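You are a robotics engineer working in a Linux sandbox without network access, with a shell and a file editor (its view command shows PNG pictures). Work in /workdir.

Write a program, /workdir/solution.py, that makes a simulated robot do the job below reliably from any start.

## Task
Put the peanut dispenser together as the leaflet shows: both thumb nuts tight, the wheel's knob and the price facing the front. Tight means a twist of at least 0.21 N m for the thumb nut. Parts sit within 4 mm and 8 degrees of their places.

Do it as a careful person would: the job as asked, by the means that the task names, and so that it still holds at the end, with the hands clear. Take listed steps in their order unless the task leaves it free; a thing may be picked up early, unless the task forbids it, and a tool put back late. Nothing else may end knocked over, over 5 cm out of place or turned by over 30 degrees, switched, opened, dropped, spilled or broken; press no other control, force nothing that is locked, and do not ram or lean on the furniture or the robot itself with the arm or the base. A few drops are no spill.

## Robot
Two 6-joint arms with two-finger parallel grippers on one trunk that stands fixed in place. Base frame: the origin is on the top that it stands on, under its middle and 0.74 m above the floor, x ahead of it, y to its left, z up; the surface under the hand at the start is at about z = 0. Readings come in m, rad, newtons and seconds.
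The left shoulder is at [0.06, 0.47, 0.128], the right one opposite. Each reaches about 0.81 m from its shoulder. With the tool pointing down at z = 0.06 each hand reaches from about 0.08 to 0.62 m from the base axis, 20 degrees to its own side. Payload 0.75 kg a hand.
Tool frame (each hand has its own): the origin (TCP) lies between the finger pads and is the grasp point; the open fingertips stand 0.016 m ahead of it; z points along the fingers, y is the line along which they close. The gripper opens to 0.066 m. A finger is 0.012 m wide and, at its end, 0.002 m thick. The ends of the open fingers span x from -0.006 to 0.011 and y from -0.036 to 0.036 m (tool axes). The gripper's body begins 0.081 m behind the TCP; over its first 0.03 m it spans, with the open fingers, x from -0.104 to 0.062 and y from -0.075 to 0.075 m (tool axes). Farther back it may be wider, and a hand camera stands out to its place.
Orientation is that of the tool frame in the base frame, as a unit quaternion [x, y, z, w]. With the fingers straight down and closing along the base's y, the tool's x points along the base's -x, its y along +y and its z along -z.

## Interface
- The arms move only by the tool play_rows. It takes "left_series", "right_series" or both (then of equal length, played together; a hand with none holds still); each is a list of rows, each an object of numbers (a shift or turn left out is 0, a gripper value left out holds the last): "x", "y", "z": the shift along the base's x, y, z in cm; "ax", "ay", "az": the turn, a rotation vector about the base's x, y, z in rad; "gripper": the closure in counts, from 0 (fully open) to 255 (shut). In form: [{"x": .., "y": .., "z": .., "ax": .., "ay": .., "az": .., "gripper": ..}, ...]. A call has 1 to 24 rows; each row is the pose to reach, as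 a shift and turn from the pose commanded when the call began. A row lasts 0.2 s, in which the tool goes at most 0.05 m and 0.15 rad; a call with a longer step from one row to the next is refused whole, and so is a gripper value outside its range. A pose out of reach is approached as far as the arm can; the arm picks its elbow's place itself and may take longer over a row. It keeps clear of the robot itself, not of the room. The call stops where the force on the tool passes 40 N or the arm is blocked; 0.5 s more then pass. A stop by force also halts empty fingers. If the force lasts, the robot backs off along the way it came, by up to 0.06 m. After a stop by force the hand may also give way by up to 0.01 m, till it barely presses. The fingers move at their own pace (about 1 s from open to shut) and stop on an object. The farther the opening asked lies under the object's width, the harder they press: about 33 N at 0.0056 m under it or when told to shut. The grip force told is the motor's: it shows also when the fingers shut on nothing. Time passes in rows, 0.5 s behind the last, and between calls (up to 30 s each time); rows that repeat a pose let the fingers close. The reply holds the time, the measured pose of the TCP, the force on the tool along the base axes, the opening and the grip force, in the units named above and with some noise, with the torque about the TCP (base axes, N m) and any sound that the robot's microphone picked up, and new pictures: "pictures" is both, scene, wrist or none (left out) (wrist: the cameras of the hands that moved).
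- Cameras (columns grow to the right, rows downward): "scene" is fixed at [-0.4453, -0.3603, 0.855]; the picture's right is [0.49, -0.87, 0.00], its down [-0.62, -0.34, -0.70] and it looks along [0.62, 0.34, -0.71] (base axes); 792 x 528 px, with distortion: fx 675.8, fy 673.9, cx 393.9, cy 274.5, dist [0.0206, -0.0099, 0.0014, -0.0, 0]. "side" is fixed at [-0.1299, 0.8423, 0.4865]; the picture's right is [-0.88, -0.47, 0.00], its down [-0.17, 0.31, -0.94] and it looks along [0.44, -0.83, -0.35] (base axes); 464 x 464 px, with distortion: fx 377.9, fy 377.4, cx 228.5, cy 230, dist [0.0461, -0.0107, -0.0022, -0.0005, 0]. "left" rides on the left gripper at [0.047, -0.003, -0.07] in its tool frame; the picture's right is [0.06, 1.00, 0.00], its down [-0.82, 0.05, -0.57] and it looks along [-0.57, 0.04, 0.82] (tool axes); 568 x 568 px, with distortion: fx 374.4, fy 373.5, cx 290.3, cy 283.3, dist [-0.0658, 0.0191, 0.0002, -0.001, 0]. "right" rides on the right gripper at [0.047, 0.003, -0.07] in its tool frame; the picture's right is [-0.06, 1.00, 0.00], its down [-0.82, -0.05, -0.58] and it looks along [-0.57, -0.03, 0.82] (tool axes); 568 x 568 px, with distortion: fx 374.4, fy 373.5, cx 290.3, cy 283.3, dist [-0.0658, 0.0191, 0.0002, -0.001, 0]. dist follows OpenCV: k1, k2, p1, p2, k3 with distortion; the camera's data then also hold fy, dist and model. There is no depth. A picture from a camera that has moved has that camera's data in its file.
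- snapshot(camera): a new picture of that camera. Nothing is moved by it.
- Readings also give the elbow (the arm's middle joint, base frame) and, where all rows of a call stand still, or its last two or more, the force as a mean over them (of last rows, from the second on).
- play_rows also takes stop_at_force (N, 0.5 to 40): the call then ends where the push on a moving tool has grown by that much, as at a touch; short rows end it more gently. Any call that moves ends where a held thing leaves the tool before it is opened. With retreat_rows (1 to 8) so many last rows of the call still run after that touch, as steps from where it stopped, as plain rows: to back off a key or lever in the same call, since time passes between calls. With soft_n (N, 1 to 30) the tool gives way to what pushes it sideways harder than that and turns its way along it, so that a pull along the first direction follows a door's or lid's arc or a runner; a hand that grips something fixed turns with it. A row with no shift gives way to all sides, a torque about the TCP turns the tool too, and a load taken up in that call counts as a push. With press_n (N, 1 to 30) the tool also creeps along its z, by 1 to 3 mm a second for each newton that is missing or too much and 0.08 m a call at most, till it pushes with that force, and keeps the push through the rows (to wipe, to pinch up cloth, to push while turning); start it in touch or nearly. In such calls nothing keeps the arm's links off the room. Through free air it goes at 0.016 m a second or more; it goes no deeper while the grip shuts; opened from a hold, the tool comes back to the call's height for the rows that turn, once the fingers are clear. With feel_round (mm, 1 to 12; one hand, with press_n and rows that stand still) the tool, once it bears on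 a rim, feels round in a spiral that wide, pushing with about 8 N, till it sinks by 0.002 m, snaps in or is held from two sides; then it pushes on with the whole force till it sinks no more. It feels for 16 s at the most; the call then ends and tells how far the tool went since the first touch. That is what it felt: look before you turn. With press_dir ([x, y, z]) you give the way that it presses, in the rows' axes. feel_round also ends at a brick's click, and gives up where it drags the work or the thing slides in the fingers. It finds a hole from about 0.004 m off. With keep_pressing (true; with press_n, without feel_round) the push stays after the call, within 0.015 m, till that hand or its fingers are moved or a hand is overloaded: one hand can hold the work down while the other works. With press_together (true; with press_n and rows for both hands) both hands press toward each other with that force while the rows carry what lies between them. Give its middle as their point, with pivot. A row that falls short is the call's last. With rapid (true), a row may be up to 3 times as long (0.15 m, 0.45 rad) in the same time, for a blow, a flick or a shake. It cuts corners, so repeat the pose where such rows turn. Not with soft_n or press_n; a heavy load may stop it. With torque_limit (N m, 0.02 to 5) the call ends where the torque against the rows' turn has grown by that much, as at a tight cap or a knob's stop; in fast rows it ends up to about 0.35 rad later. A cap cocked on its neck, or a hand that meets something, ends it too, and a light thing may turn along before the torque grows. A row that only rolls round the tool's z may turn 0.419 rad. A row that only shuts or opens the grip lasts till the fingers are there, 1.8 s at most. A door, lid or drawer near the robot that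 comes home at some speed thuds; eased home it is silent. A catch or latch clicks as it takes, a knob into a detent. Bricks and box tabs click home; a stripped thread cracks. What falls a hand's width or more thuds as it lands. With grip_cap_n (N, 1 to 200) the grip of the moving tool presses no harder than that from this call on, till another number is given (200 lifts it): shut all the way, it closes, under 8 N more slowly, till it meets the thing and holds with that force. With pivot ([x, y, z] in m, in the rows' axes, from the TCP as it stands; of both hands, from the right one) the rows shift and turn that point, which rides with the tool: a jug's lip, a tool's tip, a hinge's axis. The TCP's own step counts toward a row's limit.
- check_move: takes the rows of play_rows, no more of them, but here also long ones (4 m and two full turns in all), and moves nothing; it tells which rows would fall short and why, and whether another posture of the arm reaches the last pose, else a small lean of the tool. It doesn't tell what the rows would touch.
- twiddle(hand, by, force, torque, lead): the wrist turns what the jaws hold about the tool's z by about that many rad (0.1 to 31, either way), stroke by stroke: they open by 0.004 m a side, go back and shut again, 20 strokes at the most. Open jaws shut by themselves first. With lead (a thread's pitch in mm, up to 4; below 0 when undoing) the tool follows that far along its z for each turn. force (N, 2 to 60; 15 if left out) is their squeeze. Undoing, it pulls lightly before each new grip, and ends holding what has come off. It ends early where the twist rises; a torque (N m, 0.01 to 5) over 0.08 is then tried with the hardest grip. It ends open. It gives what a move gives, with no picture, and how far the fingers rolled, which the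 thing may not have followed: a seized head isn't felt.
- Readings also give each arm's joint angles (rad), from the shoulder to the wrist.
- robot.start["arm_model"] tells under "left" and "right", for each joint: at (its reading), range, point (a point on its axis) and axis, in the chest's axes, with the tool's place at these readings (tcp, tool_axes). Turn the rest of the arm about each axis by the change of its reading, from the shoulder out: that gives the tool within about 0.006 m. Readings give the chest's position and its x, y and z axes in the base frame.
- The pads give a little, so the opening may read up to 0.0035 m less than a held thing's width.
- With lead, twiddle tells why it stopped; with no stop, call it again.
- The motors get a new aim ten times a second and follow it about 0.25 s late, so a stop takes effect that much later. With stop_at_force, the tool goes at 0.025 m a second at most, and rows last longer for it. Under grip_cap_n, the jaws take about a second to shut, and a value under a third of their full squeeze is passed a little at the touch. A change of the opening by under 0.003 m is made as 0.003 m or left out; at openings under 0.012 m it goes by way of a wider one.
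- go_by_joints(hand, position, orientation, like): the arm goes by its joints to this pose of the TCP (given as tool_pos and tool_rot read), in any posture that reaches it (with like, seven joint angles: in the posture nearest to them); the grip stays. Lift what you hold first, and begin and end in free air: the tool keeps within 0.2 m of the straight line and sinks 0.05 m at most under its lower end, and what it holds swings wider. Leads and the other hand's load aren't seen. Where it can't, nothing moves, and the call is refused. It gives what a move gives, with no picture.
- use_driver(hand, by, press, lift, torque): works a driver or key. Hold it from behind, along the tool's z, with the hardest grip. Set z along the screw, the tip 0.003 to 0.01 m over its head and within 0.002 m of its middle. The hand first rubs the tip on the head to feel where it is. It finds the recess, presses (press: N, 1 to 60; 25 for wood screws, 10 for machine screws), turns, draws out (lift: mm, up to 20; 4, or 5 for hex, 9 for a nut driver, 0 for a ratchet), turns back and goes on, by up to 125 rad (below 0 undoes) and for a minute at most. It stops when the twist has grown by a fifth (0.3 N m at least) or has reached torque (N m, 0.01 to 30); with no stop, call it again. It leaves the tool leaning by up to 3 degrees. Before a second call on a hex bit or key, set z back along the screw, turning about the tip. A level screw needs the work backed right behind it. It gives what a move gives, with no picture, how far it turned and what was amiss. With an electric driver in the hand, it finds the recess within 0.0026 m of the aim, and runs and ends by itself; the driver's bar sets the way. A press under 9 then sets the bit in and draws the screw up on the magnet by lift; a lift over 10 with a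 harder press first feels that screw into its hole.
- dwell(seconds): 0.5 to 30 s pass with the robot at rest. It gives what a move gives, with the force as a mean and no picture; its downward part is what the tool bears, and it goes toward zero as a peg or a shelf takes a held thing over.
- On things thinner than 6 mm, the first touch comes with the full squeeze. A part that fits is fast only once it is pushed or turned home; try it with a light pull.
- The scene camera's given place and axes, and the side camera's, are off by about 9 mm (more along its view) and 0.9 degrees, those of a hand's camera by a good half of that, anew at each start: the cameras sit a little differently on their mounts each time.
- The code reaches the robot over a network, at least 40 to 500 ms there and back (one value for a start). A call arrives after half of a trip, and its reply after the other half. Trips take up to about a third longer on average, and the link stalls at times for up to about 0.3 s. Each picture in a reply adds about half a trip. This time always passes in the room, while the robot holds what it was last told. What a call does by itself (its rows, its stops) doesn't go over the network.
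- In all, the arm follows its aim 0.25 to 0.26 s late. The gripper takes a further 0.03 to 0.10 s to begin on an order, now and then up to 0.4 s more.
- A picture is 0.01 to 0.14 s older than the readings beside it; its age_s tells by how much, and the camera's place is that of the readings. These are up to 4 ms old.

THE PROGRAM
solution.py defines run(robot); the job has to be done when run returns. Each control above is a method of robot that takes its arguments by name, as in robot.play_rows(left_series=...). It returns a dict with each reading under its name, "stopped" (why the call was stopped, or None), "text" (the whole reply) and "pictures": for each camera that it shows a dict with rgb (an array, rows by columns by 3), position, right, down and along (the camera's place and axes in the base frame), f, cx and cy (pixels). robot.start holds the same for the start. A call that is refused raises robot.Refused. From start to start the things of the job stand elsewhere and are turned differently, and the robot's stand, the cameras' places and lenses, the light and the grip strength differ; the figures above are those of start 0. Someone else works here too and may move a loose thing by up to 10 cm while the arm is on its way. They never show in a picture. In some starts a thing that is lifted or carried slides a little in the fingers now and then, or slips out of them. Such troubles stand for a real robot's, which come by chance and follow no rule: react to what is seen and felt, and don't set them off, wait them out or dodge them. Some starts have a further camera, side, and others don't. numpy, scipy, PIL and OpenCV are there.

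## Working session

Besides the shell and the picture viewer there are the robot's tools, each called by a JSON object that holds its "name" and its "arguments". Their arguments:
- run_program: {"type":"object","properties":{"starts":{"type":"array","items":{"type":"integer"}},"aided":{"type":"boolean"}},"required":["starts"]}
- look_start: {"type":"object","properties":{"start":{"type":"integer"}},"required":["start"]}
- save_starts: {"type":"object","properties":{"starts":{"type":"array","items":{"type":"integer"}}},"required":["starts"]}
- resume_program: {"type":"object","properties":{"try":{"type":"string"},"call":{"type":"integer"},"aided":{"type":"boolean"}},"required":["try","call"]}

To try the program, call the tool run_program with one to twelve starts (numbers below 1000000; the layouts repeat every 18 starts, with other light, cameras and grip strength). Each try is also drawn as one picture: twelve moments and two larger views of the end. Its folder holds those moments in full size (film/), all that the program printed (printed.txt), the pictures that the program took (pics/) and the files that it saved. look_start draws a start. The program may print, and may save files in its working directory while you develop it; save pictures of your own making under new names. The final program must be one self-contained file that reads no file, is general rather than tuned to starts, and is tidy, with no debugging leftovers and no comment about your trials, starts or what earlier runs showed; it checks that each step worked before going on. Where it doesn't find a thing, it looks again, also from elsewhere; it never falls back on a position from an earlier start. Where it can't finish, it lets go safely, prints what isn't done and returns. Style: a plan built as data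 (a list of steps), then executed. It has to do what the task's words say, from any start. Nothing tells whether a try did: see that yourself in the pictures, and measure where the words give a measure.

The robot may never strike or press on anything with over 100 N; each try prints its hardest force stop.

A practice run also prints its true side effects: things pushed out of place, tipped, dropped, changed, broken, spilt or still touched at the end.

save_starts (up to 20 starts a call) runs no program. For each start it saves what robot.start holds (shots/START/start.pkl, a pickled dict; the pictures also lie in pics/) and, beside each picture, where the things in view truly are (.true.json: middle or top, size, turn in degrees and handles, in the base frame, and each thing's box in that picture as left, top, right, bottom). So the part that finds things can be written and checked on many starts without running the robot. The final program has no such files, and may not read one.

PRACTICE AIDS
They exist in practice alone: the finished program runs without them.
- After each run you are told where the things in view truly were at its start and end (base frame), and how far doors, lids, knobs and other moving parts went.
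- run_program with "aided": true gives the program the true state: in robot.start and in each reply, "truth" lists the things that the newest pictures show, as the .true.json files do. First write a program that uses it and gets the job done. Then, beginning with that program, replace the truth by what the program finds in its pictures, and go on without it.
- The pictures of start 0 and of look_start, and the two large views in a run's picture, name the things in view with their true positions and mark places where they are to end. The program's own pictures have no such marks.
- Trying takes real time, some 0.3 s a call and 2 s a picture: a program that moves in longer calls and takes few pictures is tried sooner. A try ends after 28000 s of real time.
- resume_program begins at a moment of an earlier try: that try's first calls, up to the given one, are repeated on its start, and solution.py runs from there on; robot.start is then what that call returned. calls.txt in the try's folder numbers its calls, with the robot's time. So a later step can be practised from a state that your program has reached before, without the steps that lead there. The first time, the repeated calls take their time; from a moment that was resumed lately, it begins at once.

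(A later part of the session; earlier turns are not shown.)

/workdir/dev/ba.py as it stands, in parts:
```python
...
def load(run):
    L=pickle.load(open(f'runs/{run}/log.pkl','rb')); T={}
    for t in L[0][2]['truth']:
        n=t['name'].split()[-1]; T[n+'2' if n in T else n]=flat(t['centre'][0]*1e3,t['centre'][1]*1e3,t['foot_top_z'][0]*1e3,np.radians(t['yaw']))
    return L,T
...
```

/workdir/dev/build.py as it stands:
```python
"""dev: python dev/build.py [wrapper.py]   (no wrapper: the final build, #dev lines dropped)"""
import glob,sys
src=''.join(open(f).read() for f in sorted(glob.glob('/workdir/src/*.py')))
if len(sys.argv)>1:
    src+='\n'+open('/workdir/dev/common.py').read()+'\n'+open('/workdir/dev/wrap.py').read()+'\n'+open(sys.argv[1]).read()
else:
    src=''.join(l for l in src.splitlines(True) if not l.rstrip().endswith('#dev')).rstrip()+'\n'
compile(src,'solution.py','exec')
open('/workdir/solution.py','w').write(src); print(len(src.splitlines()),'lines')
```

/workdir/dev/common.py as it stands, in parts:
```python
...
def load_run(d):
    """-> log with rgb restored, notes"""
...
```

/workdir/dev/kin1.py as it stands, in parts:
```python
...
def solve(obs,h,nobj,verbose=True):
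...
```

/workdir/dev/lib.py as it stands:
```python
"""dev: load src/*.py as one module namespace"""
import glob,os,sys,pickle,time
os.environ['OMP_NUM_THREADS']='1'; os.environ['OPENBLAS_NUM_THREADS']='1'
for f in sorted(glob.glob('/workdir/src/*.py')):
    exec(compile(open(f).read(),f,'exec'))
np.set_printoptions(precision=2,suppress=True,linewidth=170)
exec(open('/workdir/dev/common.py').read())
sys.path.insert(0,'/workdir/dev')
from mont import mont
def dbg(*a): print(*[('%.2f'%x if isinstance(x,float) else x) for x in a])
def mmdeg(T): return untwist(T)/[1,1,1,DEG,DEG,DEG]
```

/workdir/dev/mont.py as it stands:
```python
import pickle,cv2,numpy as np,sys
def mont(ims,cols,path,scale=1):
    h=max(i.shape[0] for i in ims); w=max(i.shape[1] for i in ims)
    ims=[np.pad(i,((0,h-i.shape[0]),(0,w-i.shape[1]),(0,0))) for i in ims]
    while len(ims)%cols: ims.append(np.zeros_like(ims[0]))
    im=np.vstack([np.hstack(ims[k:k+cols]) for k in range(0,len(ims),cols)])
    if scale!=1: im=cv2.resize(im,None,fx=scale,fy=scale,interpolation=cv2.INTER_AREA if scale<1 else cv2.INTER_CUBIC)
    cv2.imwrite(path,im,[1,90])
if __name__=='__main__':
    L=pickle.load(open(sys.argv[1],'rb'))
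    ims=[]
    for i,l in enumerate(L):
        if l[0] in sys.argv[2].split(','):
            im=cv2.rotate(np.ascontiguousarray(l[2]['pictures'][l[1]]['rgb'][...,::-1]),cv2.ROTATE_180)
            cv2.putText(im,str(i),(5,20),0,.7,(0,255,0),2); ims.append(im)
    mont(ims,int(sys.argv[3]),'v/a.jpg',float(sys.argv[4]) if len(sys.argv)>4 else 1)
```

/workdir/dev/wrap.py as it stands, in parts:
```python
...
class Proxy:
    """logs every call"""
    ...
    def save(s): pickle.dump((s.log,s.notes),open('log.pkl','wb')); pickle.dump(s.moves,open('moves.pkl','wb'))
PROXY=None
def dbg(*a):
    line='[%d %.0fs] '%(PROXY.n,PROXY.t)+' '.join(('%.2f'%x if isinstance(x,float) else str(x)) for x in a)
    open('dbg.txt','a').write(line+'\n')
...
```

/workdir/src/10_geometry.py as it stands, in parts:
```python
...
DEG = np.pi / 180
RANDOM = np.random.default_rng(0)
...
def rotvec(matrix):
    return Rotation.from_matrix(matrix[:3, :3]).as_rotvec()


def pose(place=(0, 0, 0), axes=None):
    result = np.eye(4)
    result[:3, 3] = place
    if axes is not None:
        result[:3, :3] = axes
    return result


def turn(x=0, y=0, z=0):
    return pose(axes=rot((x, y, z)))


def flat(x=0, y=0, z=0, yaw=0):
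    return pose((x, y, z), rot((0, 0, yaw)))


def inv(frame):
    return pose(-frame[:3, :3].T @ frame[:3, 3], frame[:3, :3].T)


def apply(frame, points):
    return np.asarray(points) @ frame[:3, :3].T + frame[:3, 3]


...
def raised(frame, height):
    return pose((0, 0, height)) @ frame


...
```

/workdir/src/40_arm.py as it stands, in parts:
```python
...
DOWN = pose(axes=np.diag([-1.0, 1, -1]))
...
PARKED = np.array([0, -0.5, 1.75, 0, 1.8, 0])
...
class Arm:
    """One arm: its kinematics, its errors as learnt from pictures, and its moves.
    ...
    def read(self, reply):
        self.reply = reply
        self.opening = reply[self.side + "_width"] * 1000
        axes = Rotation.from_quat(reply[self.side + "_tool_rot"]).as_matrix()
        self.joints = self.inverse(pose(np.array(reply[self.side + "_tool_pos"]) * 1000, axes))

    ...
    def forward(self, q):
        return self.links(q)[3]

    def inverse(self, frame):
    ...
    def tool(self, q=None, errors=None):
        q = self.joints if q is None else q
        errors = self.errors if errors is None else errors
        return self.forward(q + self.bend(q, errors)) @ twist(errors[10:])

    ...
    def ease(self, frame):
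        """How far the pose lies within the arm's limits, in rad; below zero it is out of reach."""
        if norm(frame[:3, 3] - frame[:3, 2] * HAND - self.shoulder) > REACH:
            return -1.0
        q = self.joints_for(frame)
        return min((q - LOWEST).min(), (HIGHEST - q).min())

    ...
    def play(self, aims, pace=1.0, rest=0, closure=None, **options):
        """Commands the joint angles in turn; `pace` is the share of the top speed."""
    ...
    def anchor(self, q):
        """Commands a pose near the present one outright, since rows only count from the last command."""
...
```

```bash
cd /workdir && cat > dev/t10.py <<'E'
exec(open('/workdir/dev/lib.py').read())
for d in sys.argv[1:]:
    log,notes=pickle.load(open(d+'/log.pkl','rb'))
    class R: pass
    robot=R(); robot.start=load_run(d)[0][0][3]; arms={s:Arm(robot,s) for s in('left','right')}
    for side,a in arms.items():
        A=[];B=[];C=[];E=[];F=[]
        for n,name,kw,rep in log:
            if 'left_width' in rep:
                last=rep
                T=pose(np.array(last[side+'_tool_pos'])*1000,Rotation.from_quat(last[side+'_tool_rot']).as_matrix())
                j=np.array(last[side+'_joint angles'])[[0,1,3,4,5,6]]*(-1,1,1,-1,1,-1)
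                if n and (side+'_series' in kw): F.append(np.r_[(T-a.forward(j))[:3,3],(a.inverse(T)-j)*1000])
            if name=='snapshot' and kw['camera']==side:
                v=rep['pictures'][side]
                Rc=np.c_[v['right'],v['down'],v['along']]
                A.append(np.c_[Rc,np.eye(3)]); B.append(v['position']*1000-T[:3,3]); C.append(rotvec(T[:3,:3].T@Rc@a.stated_mount[:3,:3].T)*1000)
        A=np.concatenate(A);B=np.concatenate(B); x=np.linalg.lstsq(A,B,rcond=None)[0]; r=(B-A@x).reshape(-1,3)
        print(d,side,len(r),x,'res',r.std(0),'rot',np.std(C,0),np.mean(C,0)); F=np.array(F); print('   pose-FK(joints)',F.mean(0),F.std(0))
E
python dev/t10.py runs/008_start3 runs/008_start8 runs/008_start2
```

```text
runs/008_start3 left 13 [  0.01   1.64 -84.83   0.03   0.35  -0.3 ] res [0.12 0.16 0.13] rot [0.73 0.94 0.84] [-0.9   0.79 -0.11]
   pose-FK(joints) [-0.37  0.55  0.31 -0.13 -2.74  3.22  0.42 -0.27 -1.05] [0.34 0.27 0.45 0.78 1.22 2.13 1.27 1.84 1.51]
runs/008_start3 right 24 [ -0.01   1.61 -84.69  -0.43   0.65  -0.47] res [0.15 0.13 0.15] rot [0.98 0.81 0.88] [-0.18 -1.78 -0.61]
   pose-FK(joints) [  -0.19  796.66    0.31 2331.79   -1.26    0.92   91.05    0.03 1937.38] [   0.37  226.14    0.37  640.45    0.98    1.38  120.71    1.49 2555.81]
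runs/008_start8 left 25 [ -0.14   1.27 -84.12  -0.37  -0.16   0.44] res [0.21 0.18 0.17] rot [1.19 1.48 0.96] [-0.46 -1.09 -0.33]
   pose-FK(joints) [ 0.12  0.41  0.04  0.53 -0.99  1.47  0.23 -0.19 -0.63] [0.31 0.28 0.33 0.8  0.93 1.4  1.08 1.51 1.42]
runs/008_start8 right 11 [ -0.1    1.43 -84.27  -0.48  -0.63   0.02] res [0.12 0.1  0.14] rot [1.25 1.24 0.81] [-2.   -1.17 -0.31]
   pose-FK(joints) [  -0.03  530.65   -0.14 1658.82   -1.42    2.22  -43.08   -1.25 -360.13] [   0.33  337.61    0.34 1018.67    0.98    1.46  109.47    1.07 1781.1 ]
runs/008_start2 left 19 [  0.05   1.61 -84.74   0.27   0.03  -0.23] res [0.15 0.17 0.22] rot [0.85 0.97 0.72] [ 1.34  0.   -1.23]
   pose-FK(joints) [ 0.    0.42  0.45  0.34 -1.58  0.98  0.39  1.02 -0.72] [0.33 0.24 0.4  0.69 1.   1.64 1.18 1.61 1.37]
runs/008_start2 right 15 [  0.03   1.33 -84.28   0.39   0.46   0.08] res [0.13 0.1  0.16] rot [1.14 0.72 0.97] [ 1.21 -1.01  0.63]
   pose-FK(joints) [   0.06  628.74    0.28 1969.2    -1.05    0.43  -57.49    0.61 3093.16] [   0.29  214.78    0.33  559.08    0.79    1.12   53.97    1.33 2549.12]
```

```bash
cd /workdir && cat > dev/t11.py <<'E'
exec(open('/workdir/dev/lib.py').read())
np.set_printoptions(precision=1,suppress=True,linewidth=200,formatter={'float':lambda x:'%6.1f'%x})
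d=sys.argv[1]; a,b=int(sys.argv[2]),int(sys.argv[3])
log,notes=pickle.load(open(d+'/log.pkl','rb')); M=pickle.load(open(d+'/moves.pkl','rb')); byc={n:rep for n,_,_,rep in log}
prev=None
for n,side,before,aim0,batch,after,load,F in M:
    j=np.array(byc[n][side+'_joint angles'])[[0,1,3,4,5,6]]*((-1,1,1,-1,1,-1) if side=='left' else (1,1,1,1,1,1))
    if a<=n<=b and prev is not None: print(n,'daim',(batch[-1]-aim0)*1e3,'dq',(j-prev)*1e3,'aim-q',(batch[-1]-j)*1e3,'inv-q',(after-j)*1e3)
    prev=j
E
python dev/t11.py runs/008_start3 71 106
```

```text
71 daim [  -5.7  237.6  512.8   12.3 -747.8   59.0] dq [  -9.0  206.0  513.0    9.0 -746.0   53.0] aim-q [  -0.7   -5.9   -2.7    3.1   -4.6   -0.1] inv-q [   0.7   -1.2    1.0    1.2   -0.4   -1.4]
73 daim [  -4.5   11.0   38.4    0.0  -69.0    9.2] dq [  -2.0   14.0   38.0    1.0  -70.0   10.0] aim-q [  -3.2   -8.9   -2.3    2.1   -3.7   -0.8] inv-q [   0.2   -1.0    0.0    1.4    1.5    1.2]
75 daim [  -0.6    3.2    0.0    0.0    0.0    0.0] dq [  -2.0    0.0    4.0    0.0   -3.0   -2.0] aim-q [  -1.8   -5.7   -6.3    2.1   -0.7    1.2] inv-q [   0.9   -1.8    1.3    1.2   -0.1    2.1]
76 daim [   6.2    1.8   -1.9    0.0    0.0    0.0] dq [   0.0    0.0    1.0    0.0   -2.0    0.0] aim-q [   4.3   -3.9   -9.2    2.1    1.3    1.2] inv-q [   1.3   -2.2    2.4    0.5   -1.6    2.7]
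77 daim [   1.0    0.4   -2.2    0.0    0.0    0.0] dq [   0.0    2.0    0.0    2.0    0.0    2.0] aim-q [   5.4   -5.5  -11.5    0.1    1.3   -0.8] inv-q [   1.7   -2.1    1.8   -0.7   -1.3    2.2]
78 daim [   0.0  -32.0   -2.0    0.0    0.0    0.0] dq [   2.0   -2.0   -1.0    0.0    0.0   -3.0] aim-q [   3.4  -35.5  -12.4    0.1    1.3    2.2] inv-q [   0.8   -0.6    0.7    1.1    0.7    0.1]
79 daim [  -6.7    0.0   -1.5    0.0    0.0    0.0] dq [  -3.0    0.0   -2.0    2.0    0.0   -2.0] aim-q [  -0.4  -35.5  -12.0   -1.9    1.3    4.2] inv-q [   0.6   -2.4    1.7   -0.5   -1.0    1.5]
80 daim [   6.3   30.4   10.7    0.0    0.0    0.0] dq [   3.0    2.0    3.0    0.0   -1.0    5.0] aim-q [   2.9   -7.1   -4.3   -1.9    2.3   -0.8] inv-q [   0.2   -3.4    2.5   -0.7   -0.2    0.7]
81 daim [  -5.1    0.0  -10.3    0.0    0.0    0.0] dq [   0.0    3.0   -5.0    0.0    6.0   -2.0] aim-q [  -2.2  -10.1   -9.5   -1.9   -3.7    1.2] inv-q [   0.7   -1.7    1.1   -1.3   -0.2    3.3]
82 daim [  -1.3  -28.2   -1.4    0.0    0.0    0.0] dq [  -2.0   -2.0   -3.0    0.0    0.0   -1.0] aim-q [  -1.5  -36.3   -7.9   -1.9   -3.7    2.2] inv-q [  -0.1    0.2   -1.1    1.6    1.9    0.5]
83 daim [   0.0   -0.6    5.0    0.0    0.0    0.0] dq [  -1.0   -1.0   -2.0    0.0   -1.0    0.0] aim-q [  -0.5  -36.0   -0.9   -1.9   -2.7    2.2] inv-q [   0.9   -1.7    1.4    0.3    1.6    0.9]
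84 daim [   4.8   32.3    2.7    0.0    0.0    0.0] dq [   1.0    3.0    3.0    0.0   -4.0    1.0] aim-q [   3.3   -6.6   -1.3   -1.9    1.3    1.2] inv-q [   0.0   -1.7    1.9    0.4   -0.9    1.5]
85 daim [   0.4  -34.4    4.5    0.0    0.0    0.0] dq [   4.0   -3.0    0.0   -2.0    5.0    4.0] aim-q [  -0.3  -38.0    3.3    0.1   -3.7   -2.8] inv-q [   0.2   -3.8    3.9   -0.9   -1.6    2.7]
86 daim [  -4.5   32.0   -6.5    0.0    0.0    0.0] dq [  -2.0    5.0    0.0    0.0    4.0    0.0] aim-q [  -2.8  -11.0   -3.2    0.1   -7.7   -2.8] inv-q [   1.7   -1.2    1.6    0.1   -0.6    0.5]
87 daim [  -2.0  -27.8   -2.7    0.0    0.0    0.0] dq [  -3.0    0.0   -1.0    2.0   -4.0   -5.0] aim-q [  -1.8  -38.8   -4.9   -1.9   -3.7    2.2] inv-q [   1.0   -1.8    1.6   -1.7    0.4    1.7]
88 daim [   4.0   -3.4    6.5    0.0    0.0    0.0] dq [   0.0   -5.0    1.0    0.0    0.0    1.0] aim-q [   2.1  -37.2    0.6   -1.9   -3.7    1.2] inv-q [   0.7   -1.1    0.1   -0.9    0.7    1.5]
89 daim [   1.5   36.0   -8.7    0.0    0.0    0.0] dq [   0.0    7.0    0.0    0.0   -1.0    2.0] aim-q [   3.6   -8.2   -8.1   -1.9   -2.7   -0.8] inv-q [   1.8   -2.5    3.8   -1.4   -3.0    2.4]
90 daim [   0.6   10.6   -4.6    0.0    0.0    0.0] dq [   1.0    1.0    0.0   -2.0    0.0    5.0] aim-q [   3.2    1.4  -12.7    0.1   -2.7   -5.8] inv-q [   1.5   -0.9   -0.2   -0.4    0.9    1.2]
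91 daim [   0.3   10.0   -3.7    0.0    0.0    0.0] dq [   2.0    4.0   -5.0   -3.0    3.0   -1.0] aim-q [   1.5    7.4  -11.4    3.1   -5.7   -4.8] inv-q [   0.3   -2.0    0.1   -1.5    1.1    0.0]
92 daim [   1.6    8.9   -1.5    0.0    0.0    0.0] dq [   0.0    2.0   -5.0   -2.0    5.0   -2.0] aim-q [   3.1   14.3   -7.8    5.1  -10.7   -2.8] inv-q [  -0.2   -1.4    1.2    1.7    1.2    1.0]
93 daim [  -0.3  -67.2   15.5    0.0    0.0    0.0] dq [   0.0  -20.0   10.0    5.0  -10.0   -7.0] aim-q [   2.8  -32.9   -2.4    0.1   -0.7    4.2] inv-q [   0.4   -1.1    1.8    0.5   -0.2    1.7]
94 daim [  -5.5   25.5   -5.5    0.0    8.3    0.0] dq [  -2.0    0.0    2.0    0.0    5.0    3.0] aim-q [  -0.7   -7.4   -9.8    0.1    2.6    1.2] inv-q [   1.3   -2.0    1.0    1.9   -1.5    1.4]
96 daim [  -1.3    8.9    3.1    0.0    0.0    0.0] dq [   0.0    9.0   -2.0    0.0    2.0    0.0] aim-q [  -2.0   -7.5   -4.7    0.1    0.6    1.2] inv-q [   2.2   -1.4    3.8   -0.1   -0.8    3.0]
97 daim [  -1.1    0.0   -8.1    0.0    0.0    0.0] dq [  -1.0    2.0   -1.0    0.0    2.0   -3.0] aim-q [  -2.1   -9.5  -11.8    0.1   -1.4    4.2] inv-q [  -0.1   -2.3    1.0    1.2   -0.7   -0.5]
98 daim [   6.1    0.0   -3.0    0.0    0.0    0.0] dq [   0.0    2.0   -6.0    2.0    1.0    0.0] aim-q [   4.0  -11.5   -8.7   -1.9   -2.4    4.2] inv-q [  -0.0   -2.6    1.4    0.6   -0.3   -1.0]
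99 daim [   0.9  -23.0    4.4    0.0    0.0    0.0] dq [   3.0    0.0   -1.0    0.0    0.0    5.0] aim-q [   1.9  -34.5   -3.3   -1.9   -2.4   -0.8] inv-q [  -1.3   -2.9    2.5    1.0   -0.0   -1.5]
100 daim [   2.9    0.0    1.5   -7.2    0.0    0.0] dq [   0.0   -2.0    0.0   -2.0    2.0   -2.0] aim-q [   4.7  -32.5   -1.9   -7.0   -4.4    1.2] inv-q [  -0.7   -2.1    3.4    0.5   -3.0    1.9]
101 daim [  -7.3   24.7    1.1    0.0    0.0    0.0] dq [  -2.0    0.0    7.0   -5.0   -7.0    0.0] aim-q [  -0.6   -7.8   -7.8   -2.0    2.6    1.2] inv-q [   1.2   -1.3    1.0    1.4   -0.2    0.4]
102 daim [   8.7  -27.6    0.0    0.0    0.0    0.0] dq [   4.0    0.0    0.0   -2.0    7.0    0.0] aim-q [   4.1  -35.5   -7.8   -0.0   -4.4    1.2] inv-q [   0.1   -2.2    1.7    0.9   -1.9    1.2]
103 daim [   0.0   27.7   -7.2    0.0    0.0    0.0] dq [   0.0    0.0    0.0    0.0   -7.0   -3.0] aim-q [   4.1   -7.8  -15.0   -0.0    2.6    4.2] inv-q [   0.2   -2.3    1.6    0.8   -1.0    1.5]
104 daim [   0.0    6.9   -2.5    0.0    0.0    0.0] dq [   2.0    3.0    0.0   -3.0    0.0    5.0] aim-q [   2.1   -3.9  -17.5    3.0    2.6   -0.8] inv-q [  -1.5   -1.5    0.5    2.7   -1.3    0.0]
105 daim [   0.0    2.9   -1.2    0.0    0.0    0.0] dq [   0.0    0.0   -2.0    0.0    0.0    0.0] aim-q [   2.1   -0.9  -16.7    3.0    2.6   -0.8] inv-q [   0.1   -1.5    2.9    0.1   -2.9   -0.3]
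106 daim [  -4.5   11.0   -3.0    0.0    0.0    0.0] dq [  -2.0   14.0   -7.0    3.0    4.0   -2.0] aim-q [  -0.3   -4.0  -12.7   -0.0   -1.4    1.2] inv-q [   0.3   -1.3    1.8    0.1   -3.5    0.4]
```

```bash
cd /workdir && sed -i '/crept/d; /picture.joints = self.joints = /d' src/40_arm.py && cat > dev/w_exp.py <<'E'
def run(robot):
    global PROXY
    robot=PROXY=Proxy(robot)
    np.set_printoptions(formatter={'float':lambda x:'%6.1f'%x},linewidth=200)
    try:
        a=Arm(robot,'right'); l=Arm(robot,'left')
        l.play([np.r_[l.joints[0], PARKED[1:]], PARKED], 0.8)
        a.play([np.r_[a.joints[0], PARKED[1:]], PARKED], 0.8); a.anchor(PARKED)
        G=flat(290,-80,190,1.0)@DOWN; q=a.inverse(G)
        a.play([a.inverse(raised(G,60)),q],0.8,rest=2)
        def rep(tag):
            j=np.array(a.reply['right_joint angles'])[[0,1,3,4,5,6]]
            dbg(tag,'aim-q',(a.aim-j)*1e3,'pos',np.array(a.reply['right_tool_pos'])*1000-G[:3,3],'cmd',(a.forward(a.aim)-G)[:3,3],a.reply['right_contact_force'])
        for i in range(6): a.play([a.aim]); rep('hold1')
        for i in range(4): a.play([a.aim],rest=5); rep('hold6')
        for i in range(4): a.read(robot.dwell(seconds=1)); rep('dwell')
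        for i in range(14): a.play([a.inverse(raised(G,-1.0*(i+1)))]); rep('down1')
        for i in range(6): a.play([a.inverse(raised(G,-14-3.0*(i+1)))]); rep('down3')
        for i in range(3):
            a.play([a.inverse(raised(G,20))],rest=1); rep('up')
            a.play([a.inverse(raised(G,z)) for z in np.arange(18,-0.1,-2)],rest=1); rep('ramp')
        amp=np.array([5,20,10,8,8,8])*1e-3
        for i in range(4):
            a.play([a.inverse(pose(RANDOM.normal(0,10,3))@G)],rest=1); rep('away')
            a.play([q+amp*s*(-1)**k for k,s in enumerate(np.linspace(1.2,0.1,11)) for _ in range(2)]+[q],rest=1); rep('dither')
    except Exception as e:
        import traceback; dbg(traceback.format_exc()); print('FAILED',repr(e))
    finally: robot.save()
E
python dev/build.py dev/w_exp.py
```

```text
1424 lines
```

{"name": "run_program", "arguments": {"starts": [3], "aided": true}}

```text
start 3: the program ran to its end; ended at 79 s after 52 calls; force stops 0; side effects: none; picture: runs/009_start3/film.png
truly, at the start (base frame, m): catch dish middle [0.088, 0.106, 0.009], turned -54.0 degrees; measuring cup middle [0.021, -0.231, 0.02], turned -41.0 degrees; dispenser bridge middle [0.27, 0.176, 0.022], turned -83.0 degrees; price plate middle [0.339, 0.185, 0.03], turned -83.0 degrees; dispenser spout middle [0.368, -0.265, 0.021], turned -107.0 degrees; wheel housing middle [0.48, -0.188, 0.025], turned -117.0 degrees; paddle wheel middle [0.266, -0.253, 0.017], turned 43.0 degrees; clear hopper middle [0.393, -0.417, 0.054], turned -89.0 degrees; hopper lid middle [0.228, -0.388, 0.017], turned -59.0 degrees; thumb nut middle [0.111, -0.007, 0.008], turned -45.0 degrees; thumb nut middle [0.113, -0.144, 0.008], turned 13.0 degrees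; dispenser leaflet middle [0.528, 0.246, 0.133], turned -77.0 degrees; peanut case middle [0.555, -0.41, 0.065], turned -95.0 degrees; drying board middle [0.292, 0.179, 0.009], turned -83.0 degrees
truly, at the end (base frame, m): catch dish middle [0.088, 0.106, 0.009], turned -54.0 degrees; measuring cup middle [0.021, -0.231, 0.02], turned -41.0 degrees; dispenser bridge middle [0.27, 0.176, 0.022], turned -83.0 degrees; price plate middle [0.339, 0.185, 0.03], turned -83.0 degrees; dispenser spout middle [0.368, -0.265, 0.021], turned -107.0 degrees; wheel housing middle [0.48, -0.188, 0.025], turned -117.0 degrees; paddle wheel middle [0.266, -0.253, 0.017], turned 43.0 degrees; clear hopper middle [0.393, -0.417, 0.054], turned -89.0 degrees; hopper lid middle [0.228, -0.388, 0.017], turned -59.0 degrees; thumb nut middle [0.111, -0.007, 0.008], turned -45.0 degrees; thumb nut middle [0.113, -0.144, 0.008], turned 13.0 degrees; dispenser foot middle [0.28, -0.08, 0.054], turned -90.0 degrees; drying board middle [0.292, 0.179, 0.009], turned -83.0 degrees; dispenser leaflet middle [0.528, 0.246, 0.133], turned -77.0 degrees; peanut case middle [0.555, -0.41, 0.065], turned -95.0 degrees
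```

```bash
cd /workdir && cat $(ls -d runs/* | tail -1)/dbg.txt
```

```text
[3 4s] anchor [   3.2   -4.2   -1.2   -2.4   -2.2    4.5] time_s: 4.0
[5 9s] hold1 aim-q [   3.4  -20.0   -2.5   -2.0   -3.8    1.4] pos [   1.0   -1.0   -9.6] cmd [   0.0    0.0    0.0] [3.7, 7.0, 2.8]
[6 10s] hold1 aim-q [   3.4  -20.0   -2.5   -2.0   -3.8    1.4] pos [   0.9   -1.1   -9.7] cmd [   0.0    0.0    0.0] [4.1, 5.9, 3.5]
[7 11s] hold1 aim-q [   3.4  -20.0   -2.5   -2.0   -3.8    1.4] pos [   0.9   -1.1   -9.7] cmd [   0.0    0.0    0.0] [2.9, 5.9, 3.0]
[8 12s] hold1 aim-q [   3.4  -20.0   -2.5   -2.0   -3.8    1.4] pos [   0.9   -1.2   -9.8] cmd [   0.0    0.0    0.0] [3.9, 5.6, 2.3]
[9 12s] hold1 aim-q [   3.4  -20.0   -4.5   -2.0   -3.8    1.4] pos [   0.8   -1.2   -9.8] cmd [   0.0    0.0    0.0] [3.4, 6.2, 2.5]
[10 13s] hold1 aim-q [   3.4  -20.0   -4.5   -2.0   -3.8    1.4] pos [   0.8   -1.2   -9.9] cmd [   0.0    0.0    0.0] [2.7, 5.1, 1.7]
[11 15s] hold6 aim-q [   3.4  -20.0   -4.5   -2.0   -3.8    1.4] pos [   0.8   -1.3   -9.9] cmd [   0.0    0.0    0.0] [3.0, 4.2, 2.1]
[12 17s] hold6 aim-q [   3.4  -18.0   -4.5   -3.0   -3.8    1.4] pos [   0.7   -1.4  -10.0] cmd [   0.0    0.0    0.0] [1.4, 4.8, 1.1]
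[13 18s] hold6 aim-q [   3.4  -18.0   -6.5   -3.0   -3.8    1.4] pos [   0.7   -1.4  -10.0] cmd [   0.0    0.0    0.0] [2.2, 3.8, 1.4]
[14 20s] hold6 aim-q [   3.4  -18.0   -6.5   -3.0   -3.8    1.4] pos [   0.6   -1.5  -10.0] cmd [   0.0    0.0    0.0] [1.9, 3.1, 0.2]
[15 22s] dwell aim-q [   3.4  -18.0   -6.5   -3.0   -1.8    1.4] pos [   0.6   -1.5  -10.0] cmd [   0.0    0.0    0.0] [2.4, 2.8, 1.6]
[16 23s] dwell aim-q [   3.4  -18.0   -6.5   -3.0   -1.8    1.4] pos [   0.6   -1.5  -10.0] cmd [   0.0    0.0    0.0] [1.8, 2.7, 0.4]
[17 25s] dwell aim-q [   3.4  -18.0   -6.5   -3.0   -1.8    1.4] pos [   0.5   -1.5  -10.0] cmd [   0.0    0.0    0.0] [2.2, 3.2, 0.0]
[18 27s] dwell aim-q [   3.4  -18.0   -6.5   -3.0   -1.8    1.4] pos [   0.3   -1.7  -10.0] cmd [   0.0    0.0    0.0] [2.2, 2.1, 1.9]
[19 28s] down1 aim-q [   3.4  -18.0   -5.3   -3.0   -3.1    1.4] pos [   0.5   -1.4  -10.0] cmd [   0.0   -0.0   -1.0] [3.4, 4.3, 1.9]
[20 28s] down1 aim-q [   3.4  -17.9   -2.0   -3.0   -5.4    1.4] pos [   0.8   -0.8  -10.2] cmd [   0.0   -0.0   -2.0] [2.7, 4.7, 3.1]
[21 29s] down1 aim-q [   3.4  -17.9   -1.8   -3.0   -2.7    1.4] pos [   0.7   -1.0  -11.5] cmd [   0.0   -0.0   -3.0] [2.3, 5.0, 3.7]
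[22 30s] down1 aim-q [   3.4  -17.8   -2.6   -3.0   -5.0    1.4] pos [   0.7   -1.0  -12.1] cmd [   0.0   -0.0   -4.0] [3.0, 5.9, 3.8]
[23 31s] down1 aim-q [   3.4  -17.7   -0.4   -3.0   -4.3    1.4] pos [   0.6   -1.0  -12.8] cmd [   0.0   -0.0   -5.0] [2.9, 5.8, 3.4]
[24 31s] down1 aim-q [   3.4  -17.6   -1.2   -3.0   -5.6    1.4] pos [   0.7   -0.8  -13.5] cmd [   0.0    0.0   -6.0] [4.1, 4.7, 3.5]
[25 32s] down1 aim-q [   3.4  -17.5   -0.1   -3.0   -5.9    1.4] pos [   0.6   -1.0  -14.1] cmd [   0.0   -0.0   -7.0] [3.6, 5.6, 3.2]
[26 33s] down1 aim-q [   3.4  -17.3   -1.9   -3.0   -4.1    1.4] pos [   0.4   -0.8  -15.7] cmd [   0.0   -0.0   -8.0] [3.0, 4.9, 3.0]
[27 34s] down1 aim-q [   3.4  -17.2    1.2   -3.0   -7.4    1.4] pos [   0.4   -0.9  -15.9] cmd [   0.0    0.0   -9.0] [1.6, 0.6, 1.3]
[28 34s] down1 aim-q [   3.4  -17.0    4.3   -3.0   -8.7    1.4] pos [   0.5   -0.6  -16.0] cmd [   0.0   -0.0  -10.0] [1.4, 0.2, 2.2]
[29 35s] down1 aim-q [   3.4  -16.9    0.4   -3.0   -6.9    1.4] pos [   0.4   -0.9  -17.6] cmd [   0.0   -0.0  -11.0] [3.6, 5.4, 2.6]
[30 36s] down1 aim-q [   3.4  -16.7    3.4   -3.0  -10.2    1.4] pos [   0.3   -0.9  -17.7] cmd [   0.0   -0.0  -12.0] [3.4, 5.0, 2.5]
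[31 37s] down1 aim-q [   3.4  -16.5    3.5   -3.0   -9.4    1.4] pos [   0.3   -1.1  -19.0] cmd [   0.0   -0.0  -13.0] [3.9, 5.4, 3.6]
[32 38s] down1 aim-q [   3.4  -16.3    6.5   -3.0   -9.6    1.4] pos [   0.5   -0.7  -19.1] cmd [   0.0    0.0  -14.0] [3.1, 4.2, 1.9]
[33 38s] down3 aim-q [   3.4  -15.6    8.5   -3.0  -10.3    1.4] pos [   0.8   -0.5  -21.4] cmd [   0.0   -0.0  -17.0] [2.6, 4.4, 4.7]
[34 39s] down3 aim-q [   3.4  -14.8    3.4   -3.0   -7.9    1.4] pos [   0.3   -0.8  -25.4] cmd [   0.0   -0.0  -20.0] [3.5, 4.6, 3.1]
[35 40s] down3 aim-q [   3.4  -14.0    8.1   -3.0  -10.5    1.4] pos [   0.7   -0.3  -26.7] cmd [   0.0   -0.0  -23.0] [1.6, 2.1, 3.5]
[36 41s] down3 aim-q [   3.4  -13.0    4.7   -3.0   -8.1    1.4] pos [   0.7   -0.5  -30.4] cmd [   0.0   -0.0  -26.0] [0.9, 3.0, 3.9]
[37 42s] down3 aim-q [   3.4  -11.9    8.1   -3.0  -10.6    1.4] pos [   0.7   -0.3  -31.8] cmd [   0.0   -0.0  -29.0] [-0.1, 0.4, 4.5]
[38 42s] down3 aim-q [   3.4  -10.8    5.4   -3.0   -9.0    1.4] pos [   0.5   -0.5  -35.2] cmd [   0.0    0.0  -32.0] [1.4, 1.6, 4.0]
[39 44s] up aim-q [   3.4  -14.3  -17.9   -3.0    4.8    1.4] pos [  -0.3   -1.9    7.6] cmd [   0.0   -0.0   20.0] [-3.3, -5.6, -4.7]
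[40 46s] ramp aim-q [   3.4  -18.0    4.5   -3.0   -8.8    1.4] pos [   0.5   -0.2   -6.5] cmd [   0.0    0.0    0.0] [1.1, 2.2, 2.0]
[41 47s] up aim-q [   3.4  -14.3  -21.9   -3.0    4.8    1.4] pos [  -0.5   -2.3    7.1] cmd [   0.0   -0.0   20.0] [-3.2, -4.3, -4.1]
[42 50s] ramp aim-q [   3.4  -18.0    2.5   -3.0   -5.8    1.4] pos [   0.5   -0.3   -7.0] cmd [   0.0    0.0    0.0] [4.1, 5.3, 3.2]
[43 51s] up aim-q [   3.4  -14.3  -14.9   -3.0    2.8    1.4] pos [  -0.2   -1.3    8.7] cmd [   0.0   -0.0   20.0] [-4.2, -7.4, -4.1]
[44 54s] ramp aim-q [   3.4  -18.0    2.5   -3.0   -5.8    0.4] pos [   0.4   -0.2   -7.2] cmd [   0.0    0.0    0.0] [3.3, 5.3, 3.3]
[45 55s] away aim-q [  -0.5  -19.9  -14.0   -3.0    2.6   -2.5] pos [  -0.7   -1.8   -5.9] cmd [   1.3   -1.3    6.4] [-2.9, -4.8, -4.6]
[46 60s] dither aim-q [   3.4  -21.0   -4.5    0.0    0.2    3.4] pos [   0.5   -0.7  -10.8] cmd [   0.0    0.0    0.0] [1.2, -0.3, -1.0]
[47 61s] away aim-q [  -2.7  -33.4   -2.6    0.0    4.5   -2.7] pos [   0.6   -2.7  -12.0] cmd [   1.0   -5.4    3.6] [6.7, 12.9, 1.2]
[48 67s] dither aim-q [   0.4  -16.0  -13.5    0.0    0.2    0.4] pos [  -0.9   -2.0  -11.4] cmd [   0.0    0.0    0.0] [-2.7, -4.3, -3.7]
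[49 68s] away aim-q [  -1.4   -8.2  -11.3    0.0   -1.9   -1.4] pos [  11.4    7.7  -13.6] cmd [  13.0    9.5   -7.0] [-5.7, -10.3, -4.1]
[50 73s] dither aim-q [   0.4  -21.0   -9.5   -2.0    1.2   -1.6] pos [  -1.2   -0.4  -12.6] cmd [   0.0    0.0    0.0] [-0.6, 0.4, -0.9]
[51 74s] away aim-q [   3.9  -36.3    7.6   -2.0   -9.7    3.9] pos [ -11.2   -5.7  -13.1] cmd [ -12.7   -6.2    0.4] [6.4, 10.5, 2.7]
[52 79s] dither aim-q [   0.4  -18.0   -4.5    0.0   -1.8    0.4] pos [  -0.8   -0.3   -9.9] cmd [   0.0    0.0    0.0] [3.5, 5.3, 1.7]
```

```bash
cd /workdir && cat > dev/w_exp.py <<'E'
BACK=np.array([14,36,26,16,20,16])*1e-3
def run(robot):
    global PROXY
    robot=PROXY=Proxy(robot)
    np.set_printoptions(formatter={'float':lambda x:'%6.1f'%x},linewidth=200)
    try:
        arms={s:Arm(robot,s) for s in('left','right')}
        for a in arms.values(): a.play([np.r_[a.joints[0], PARKED[1:]], PARKED], 0.8); a.anchor(PARKED)
        for side,G in (('right',flat(290,-80,190,1.0)@DOWN),('right',flat(290,-80,270,0)@DOWN@turn(y=-20*DEG)),('left',flat(290,-80,130,-np.pi/2)@DOWN@turn(y=20*DEG)),('left',flat(200,150,130,1)@DOWN)):
            a=arms[side]; pt=np.array([0,0,30.]); dbg(side,a.ease(G),a.inverse(G)*100)
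            if a.ease(G)<0: G=G@turn(y=-40*DEG); dbg(side,a.ease(G),a.inverse(G)*100)
            a.play([a.inverse(raised(G,60)),a.inverse(raised(G,20))],0.8,rest=2)
            q=a.inverse(G); ways=np.where(a.inverse(raised(G,-10))>=q,1,-1); dbg('rate',(a.inverse(raised(G,-10))-q)*1e3)
            def rep(tag,H):
                dbg(tag,'aim-q',(a.aim-a.joints)*1e3,'miss',apply(H,pt)-apply(a.tool(),pt),'rot',rotvec(H@inv(a.tool()))*1e3)
            for trial in range(2):
                bias=np.zeros(6)
                for i in range(5):
                    a.play([q+bias-ways*BACK*s for s in (1,1,0.5,0.25,0.1,0)],1,rest=1); rep('ilc',G)
                    err=q-a.joints; err[3:]*=0.7 if i else 1
                    w=a.joints+err; spot=apply(a.tool(w),pt)
                    levers = np.array([apply(a.tool(w + 1e-4 * unit), pt) - spot for unit in np.eye(6)[:3]]).T / 1e-4
                    err[:3]+=np.linalg.solve(levers,apply(G,pt)-spot)
                    if i<4: bias+=err*(1 if i==0 else 0.8)
                z=0
                for dz in (3,3,4,5,10):
                    a.play([a.inverse(raised(G,-h))+bias for h in np.linspace(z,z+dz,1+int(np.ceil(dz/2)))[1:]],1,rest=1); z+=dz; rep('down%d'%z,raised(G,-z))
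                G=pose((3,2,0))@G; q=a.inverse(G)
            a.play([a.inverse(raised(G,60)),PARKED],0.8)
    except Exception as e:
        import traceback; dbg(traceback.format_exc()); print('FAILED',repr(e))
    finally: robot.save()
E
python dev/build.py dev/w_exp.py
```

```text
1428 lines
```

{"name": "run_program", "arguments": {"starts": [3], "aided": true}}

```text
start 3: the program ran to its end; ended at 178 s after 94 calls; force stops 0; side effects: none; picture: runs/010_start3/film.png
truly, at the start (base frame, m): catch dish middle [0.088, 0.106, 0.009], turned -54.0 degrees; measuring cup middle [0.021, -0.231, 0.02], turned -41.0 degrees; dispenser bridge middle [0.27, 0.176, 0.022], turned -83.0 degrees; price plate middle [0.339, 0.185, 0.03], turned -83.0 degrees; dispenser spout middle [0.368, -0.265, 0.021], turned -107.0 degrees; wheel housing middle [0.48, -0.188, 0.025], turned -117.0 degrees; paddle wheel middle [0.266, -0.253, 0.017], turned 43.0 degrees; clear hopper middle [0.393, -0.417, 0.054], turned -89.0 degrees; hopper lid middle [0.228, -0.388, 0.017], turned -59.0 degrees; thumb nut middle [0.111, -0.007, 0.008], turned -45.0 degrees; thumb nut middle [0.113, -0.144, 0.008], turned 13.0 degrees; dispenser leaflet middle [0.528, 0.246, 0.133], turned -77.0 degrees; peanut case middle [0.555, -0.41, 0.065], turned -95.0 degrees; drying board middle [0.292, 0.179, 0.009], turned -83.0 degrees
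truly, at the end (base frame, m): catch dish middle [0.088, 0.106, 0.009], turned -54.0 degrees; measuring cup middle [0.021, -0.231, 0.02], turned -41.0 degrees; dispenser bridge middle [0.27, 0.176, 0.022], turned -83.0 degrees; price plate middle [0.339, 0.185, 0.03], turned -83.0 degrees; dispenser spout middle [0.368, -0.265, 0.021], turned -107.0 degrees; wheel housing middle [0.48, -0.188, 0.025], turned -117.0 degrees; paddle wheel middle [0.266, -0.253, 0.017], turned 43.0 degrees; clear hopper middle [0.393, -0.417, 0.054], turned -89.0 degrees; hopper lid middle [0.228, -0.388, 0.017], turned -59.0 degrees; thumb nut middle [0.111, -0.007, 0.008], turned -45.0 degrees; thumb nut middle [0.113, -0.144, 0.008], turned 13.0 degrees; peanut case middle [0.555, -0.41, 0.065], turned -95.0 degrees; dispenser leaflet middle [0.528, 0.246, 0.133], turned -77.0 degrees; drying board middle [0.292, 0.179, 0.009], turned -83.0 degrees
```

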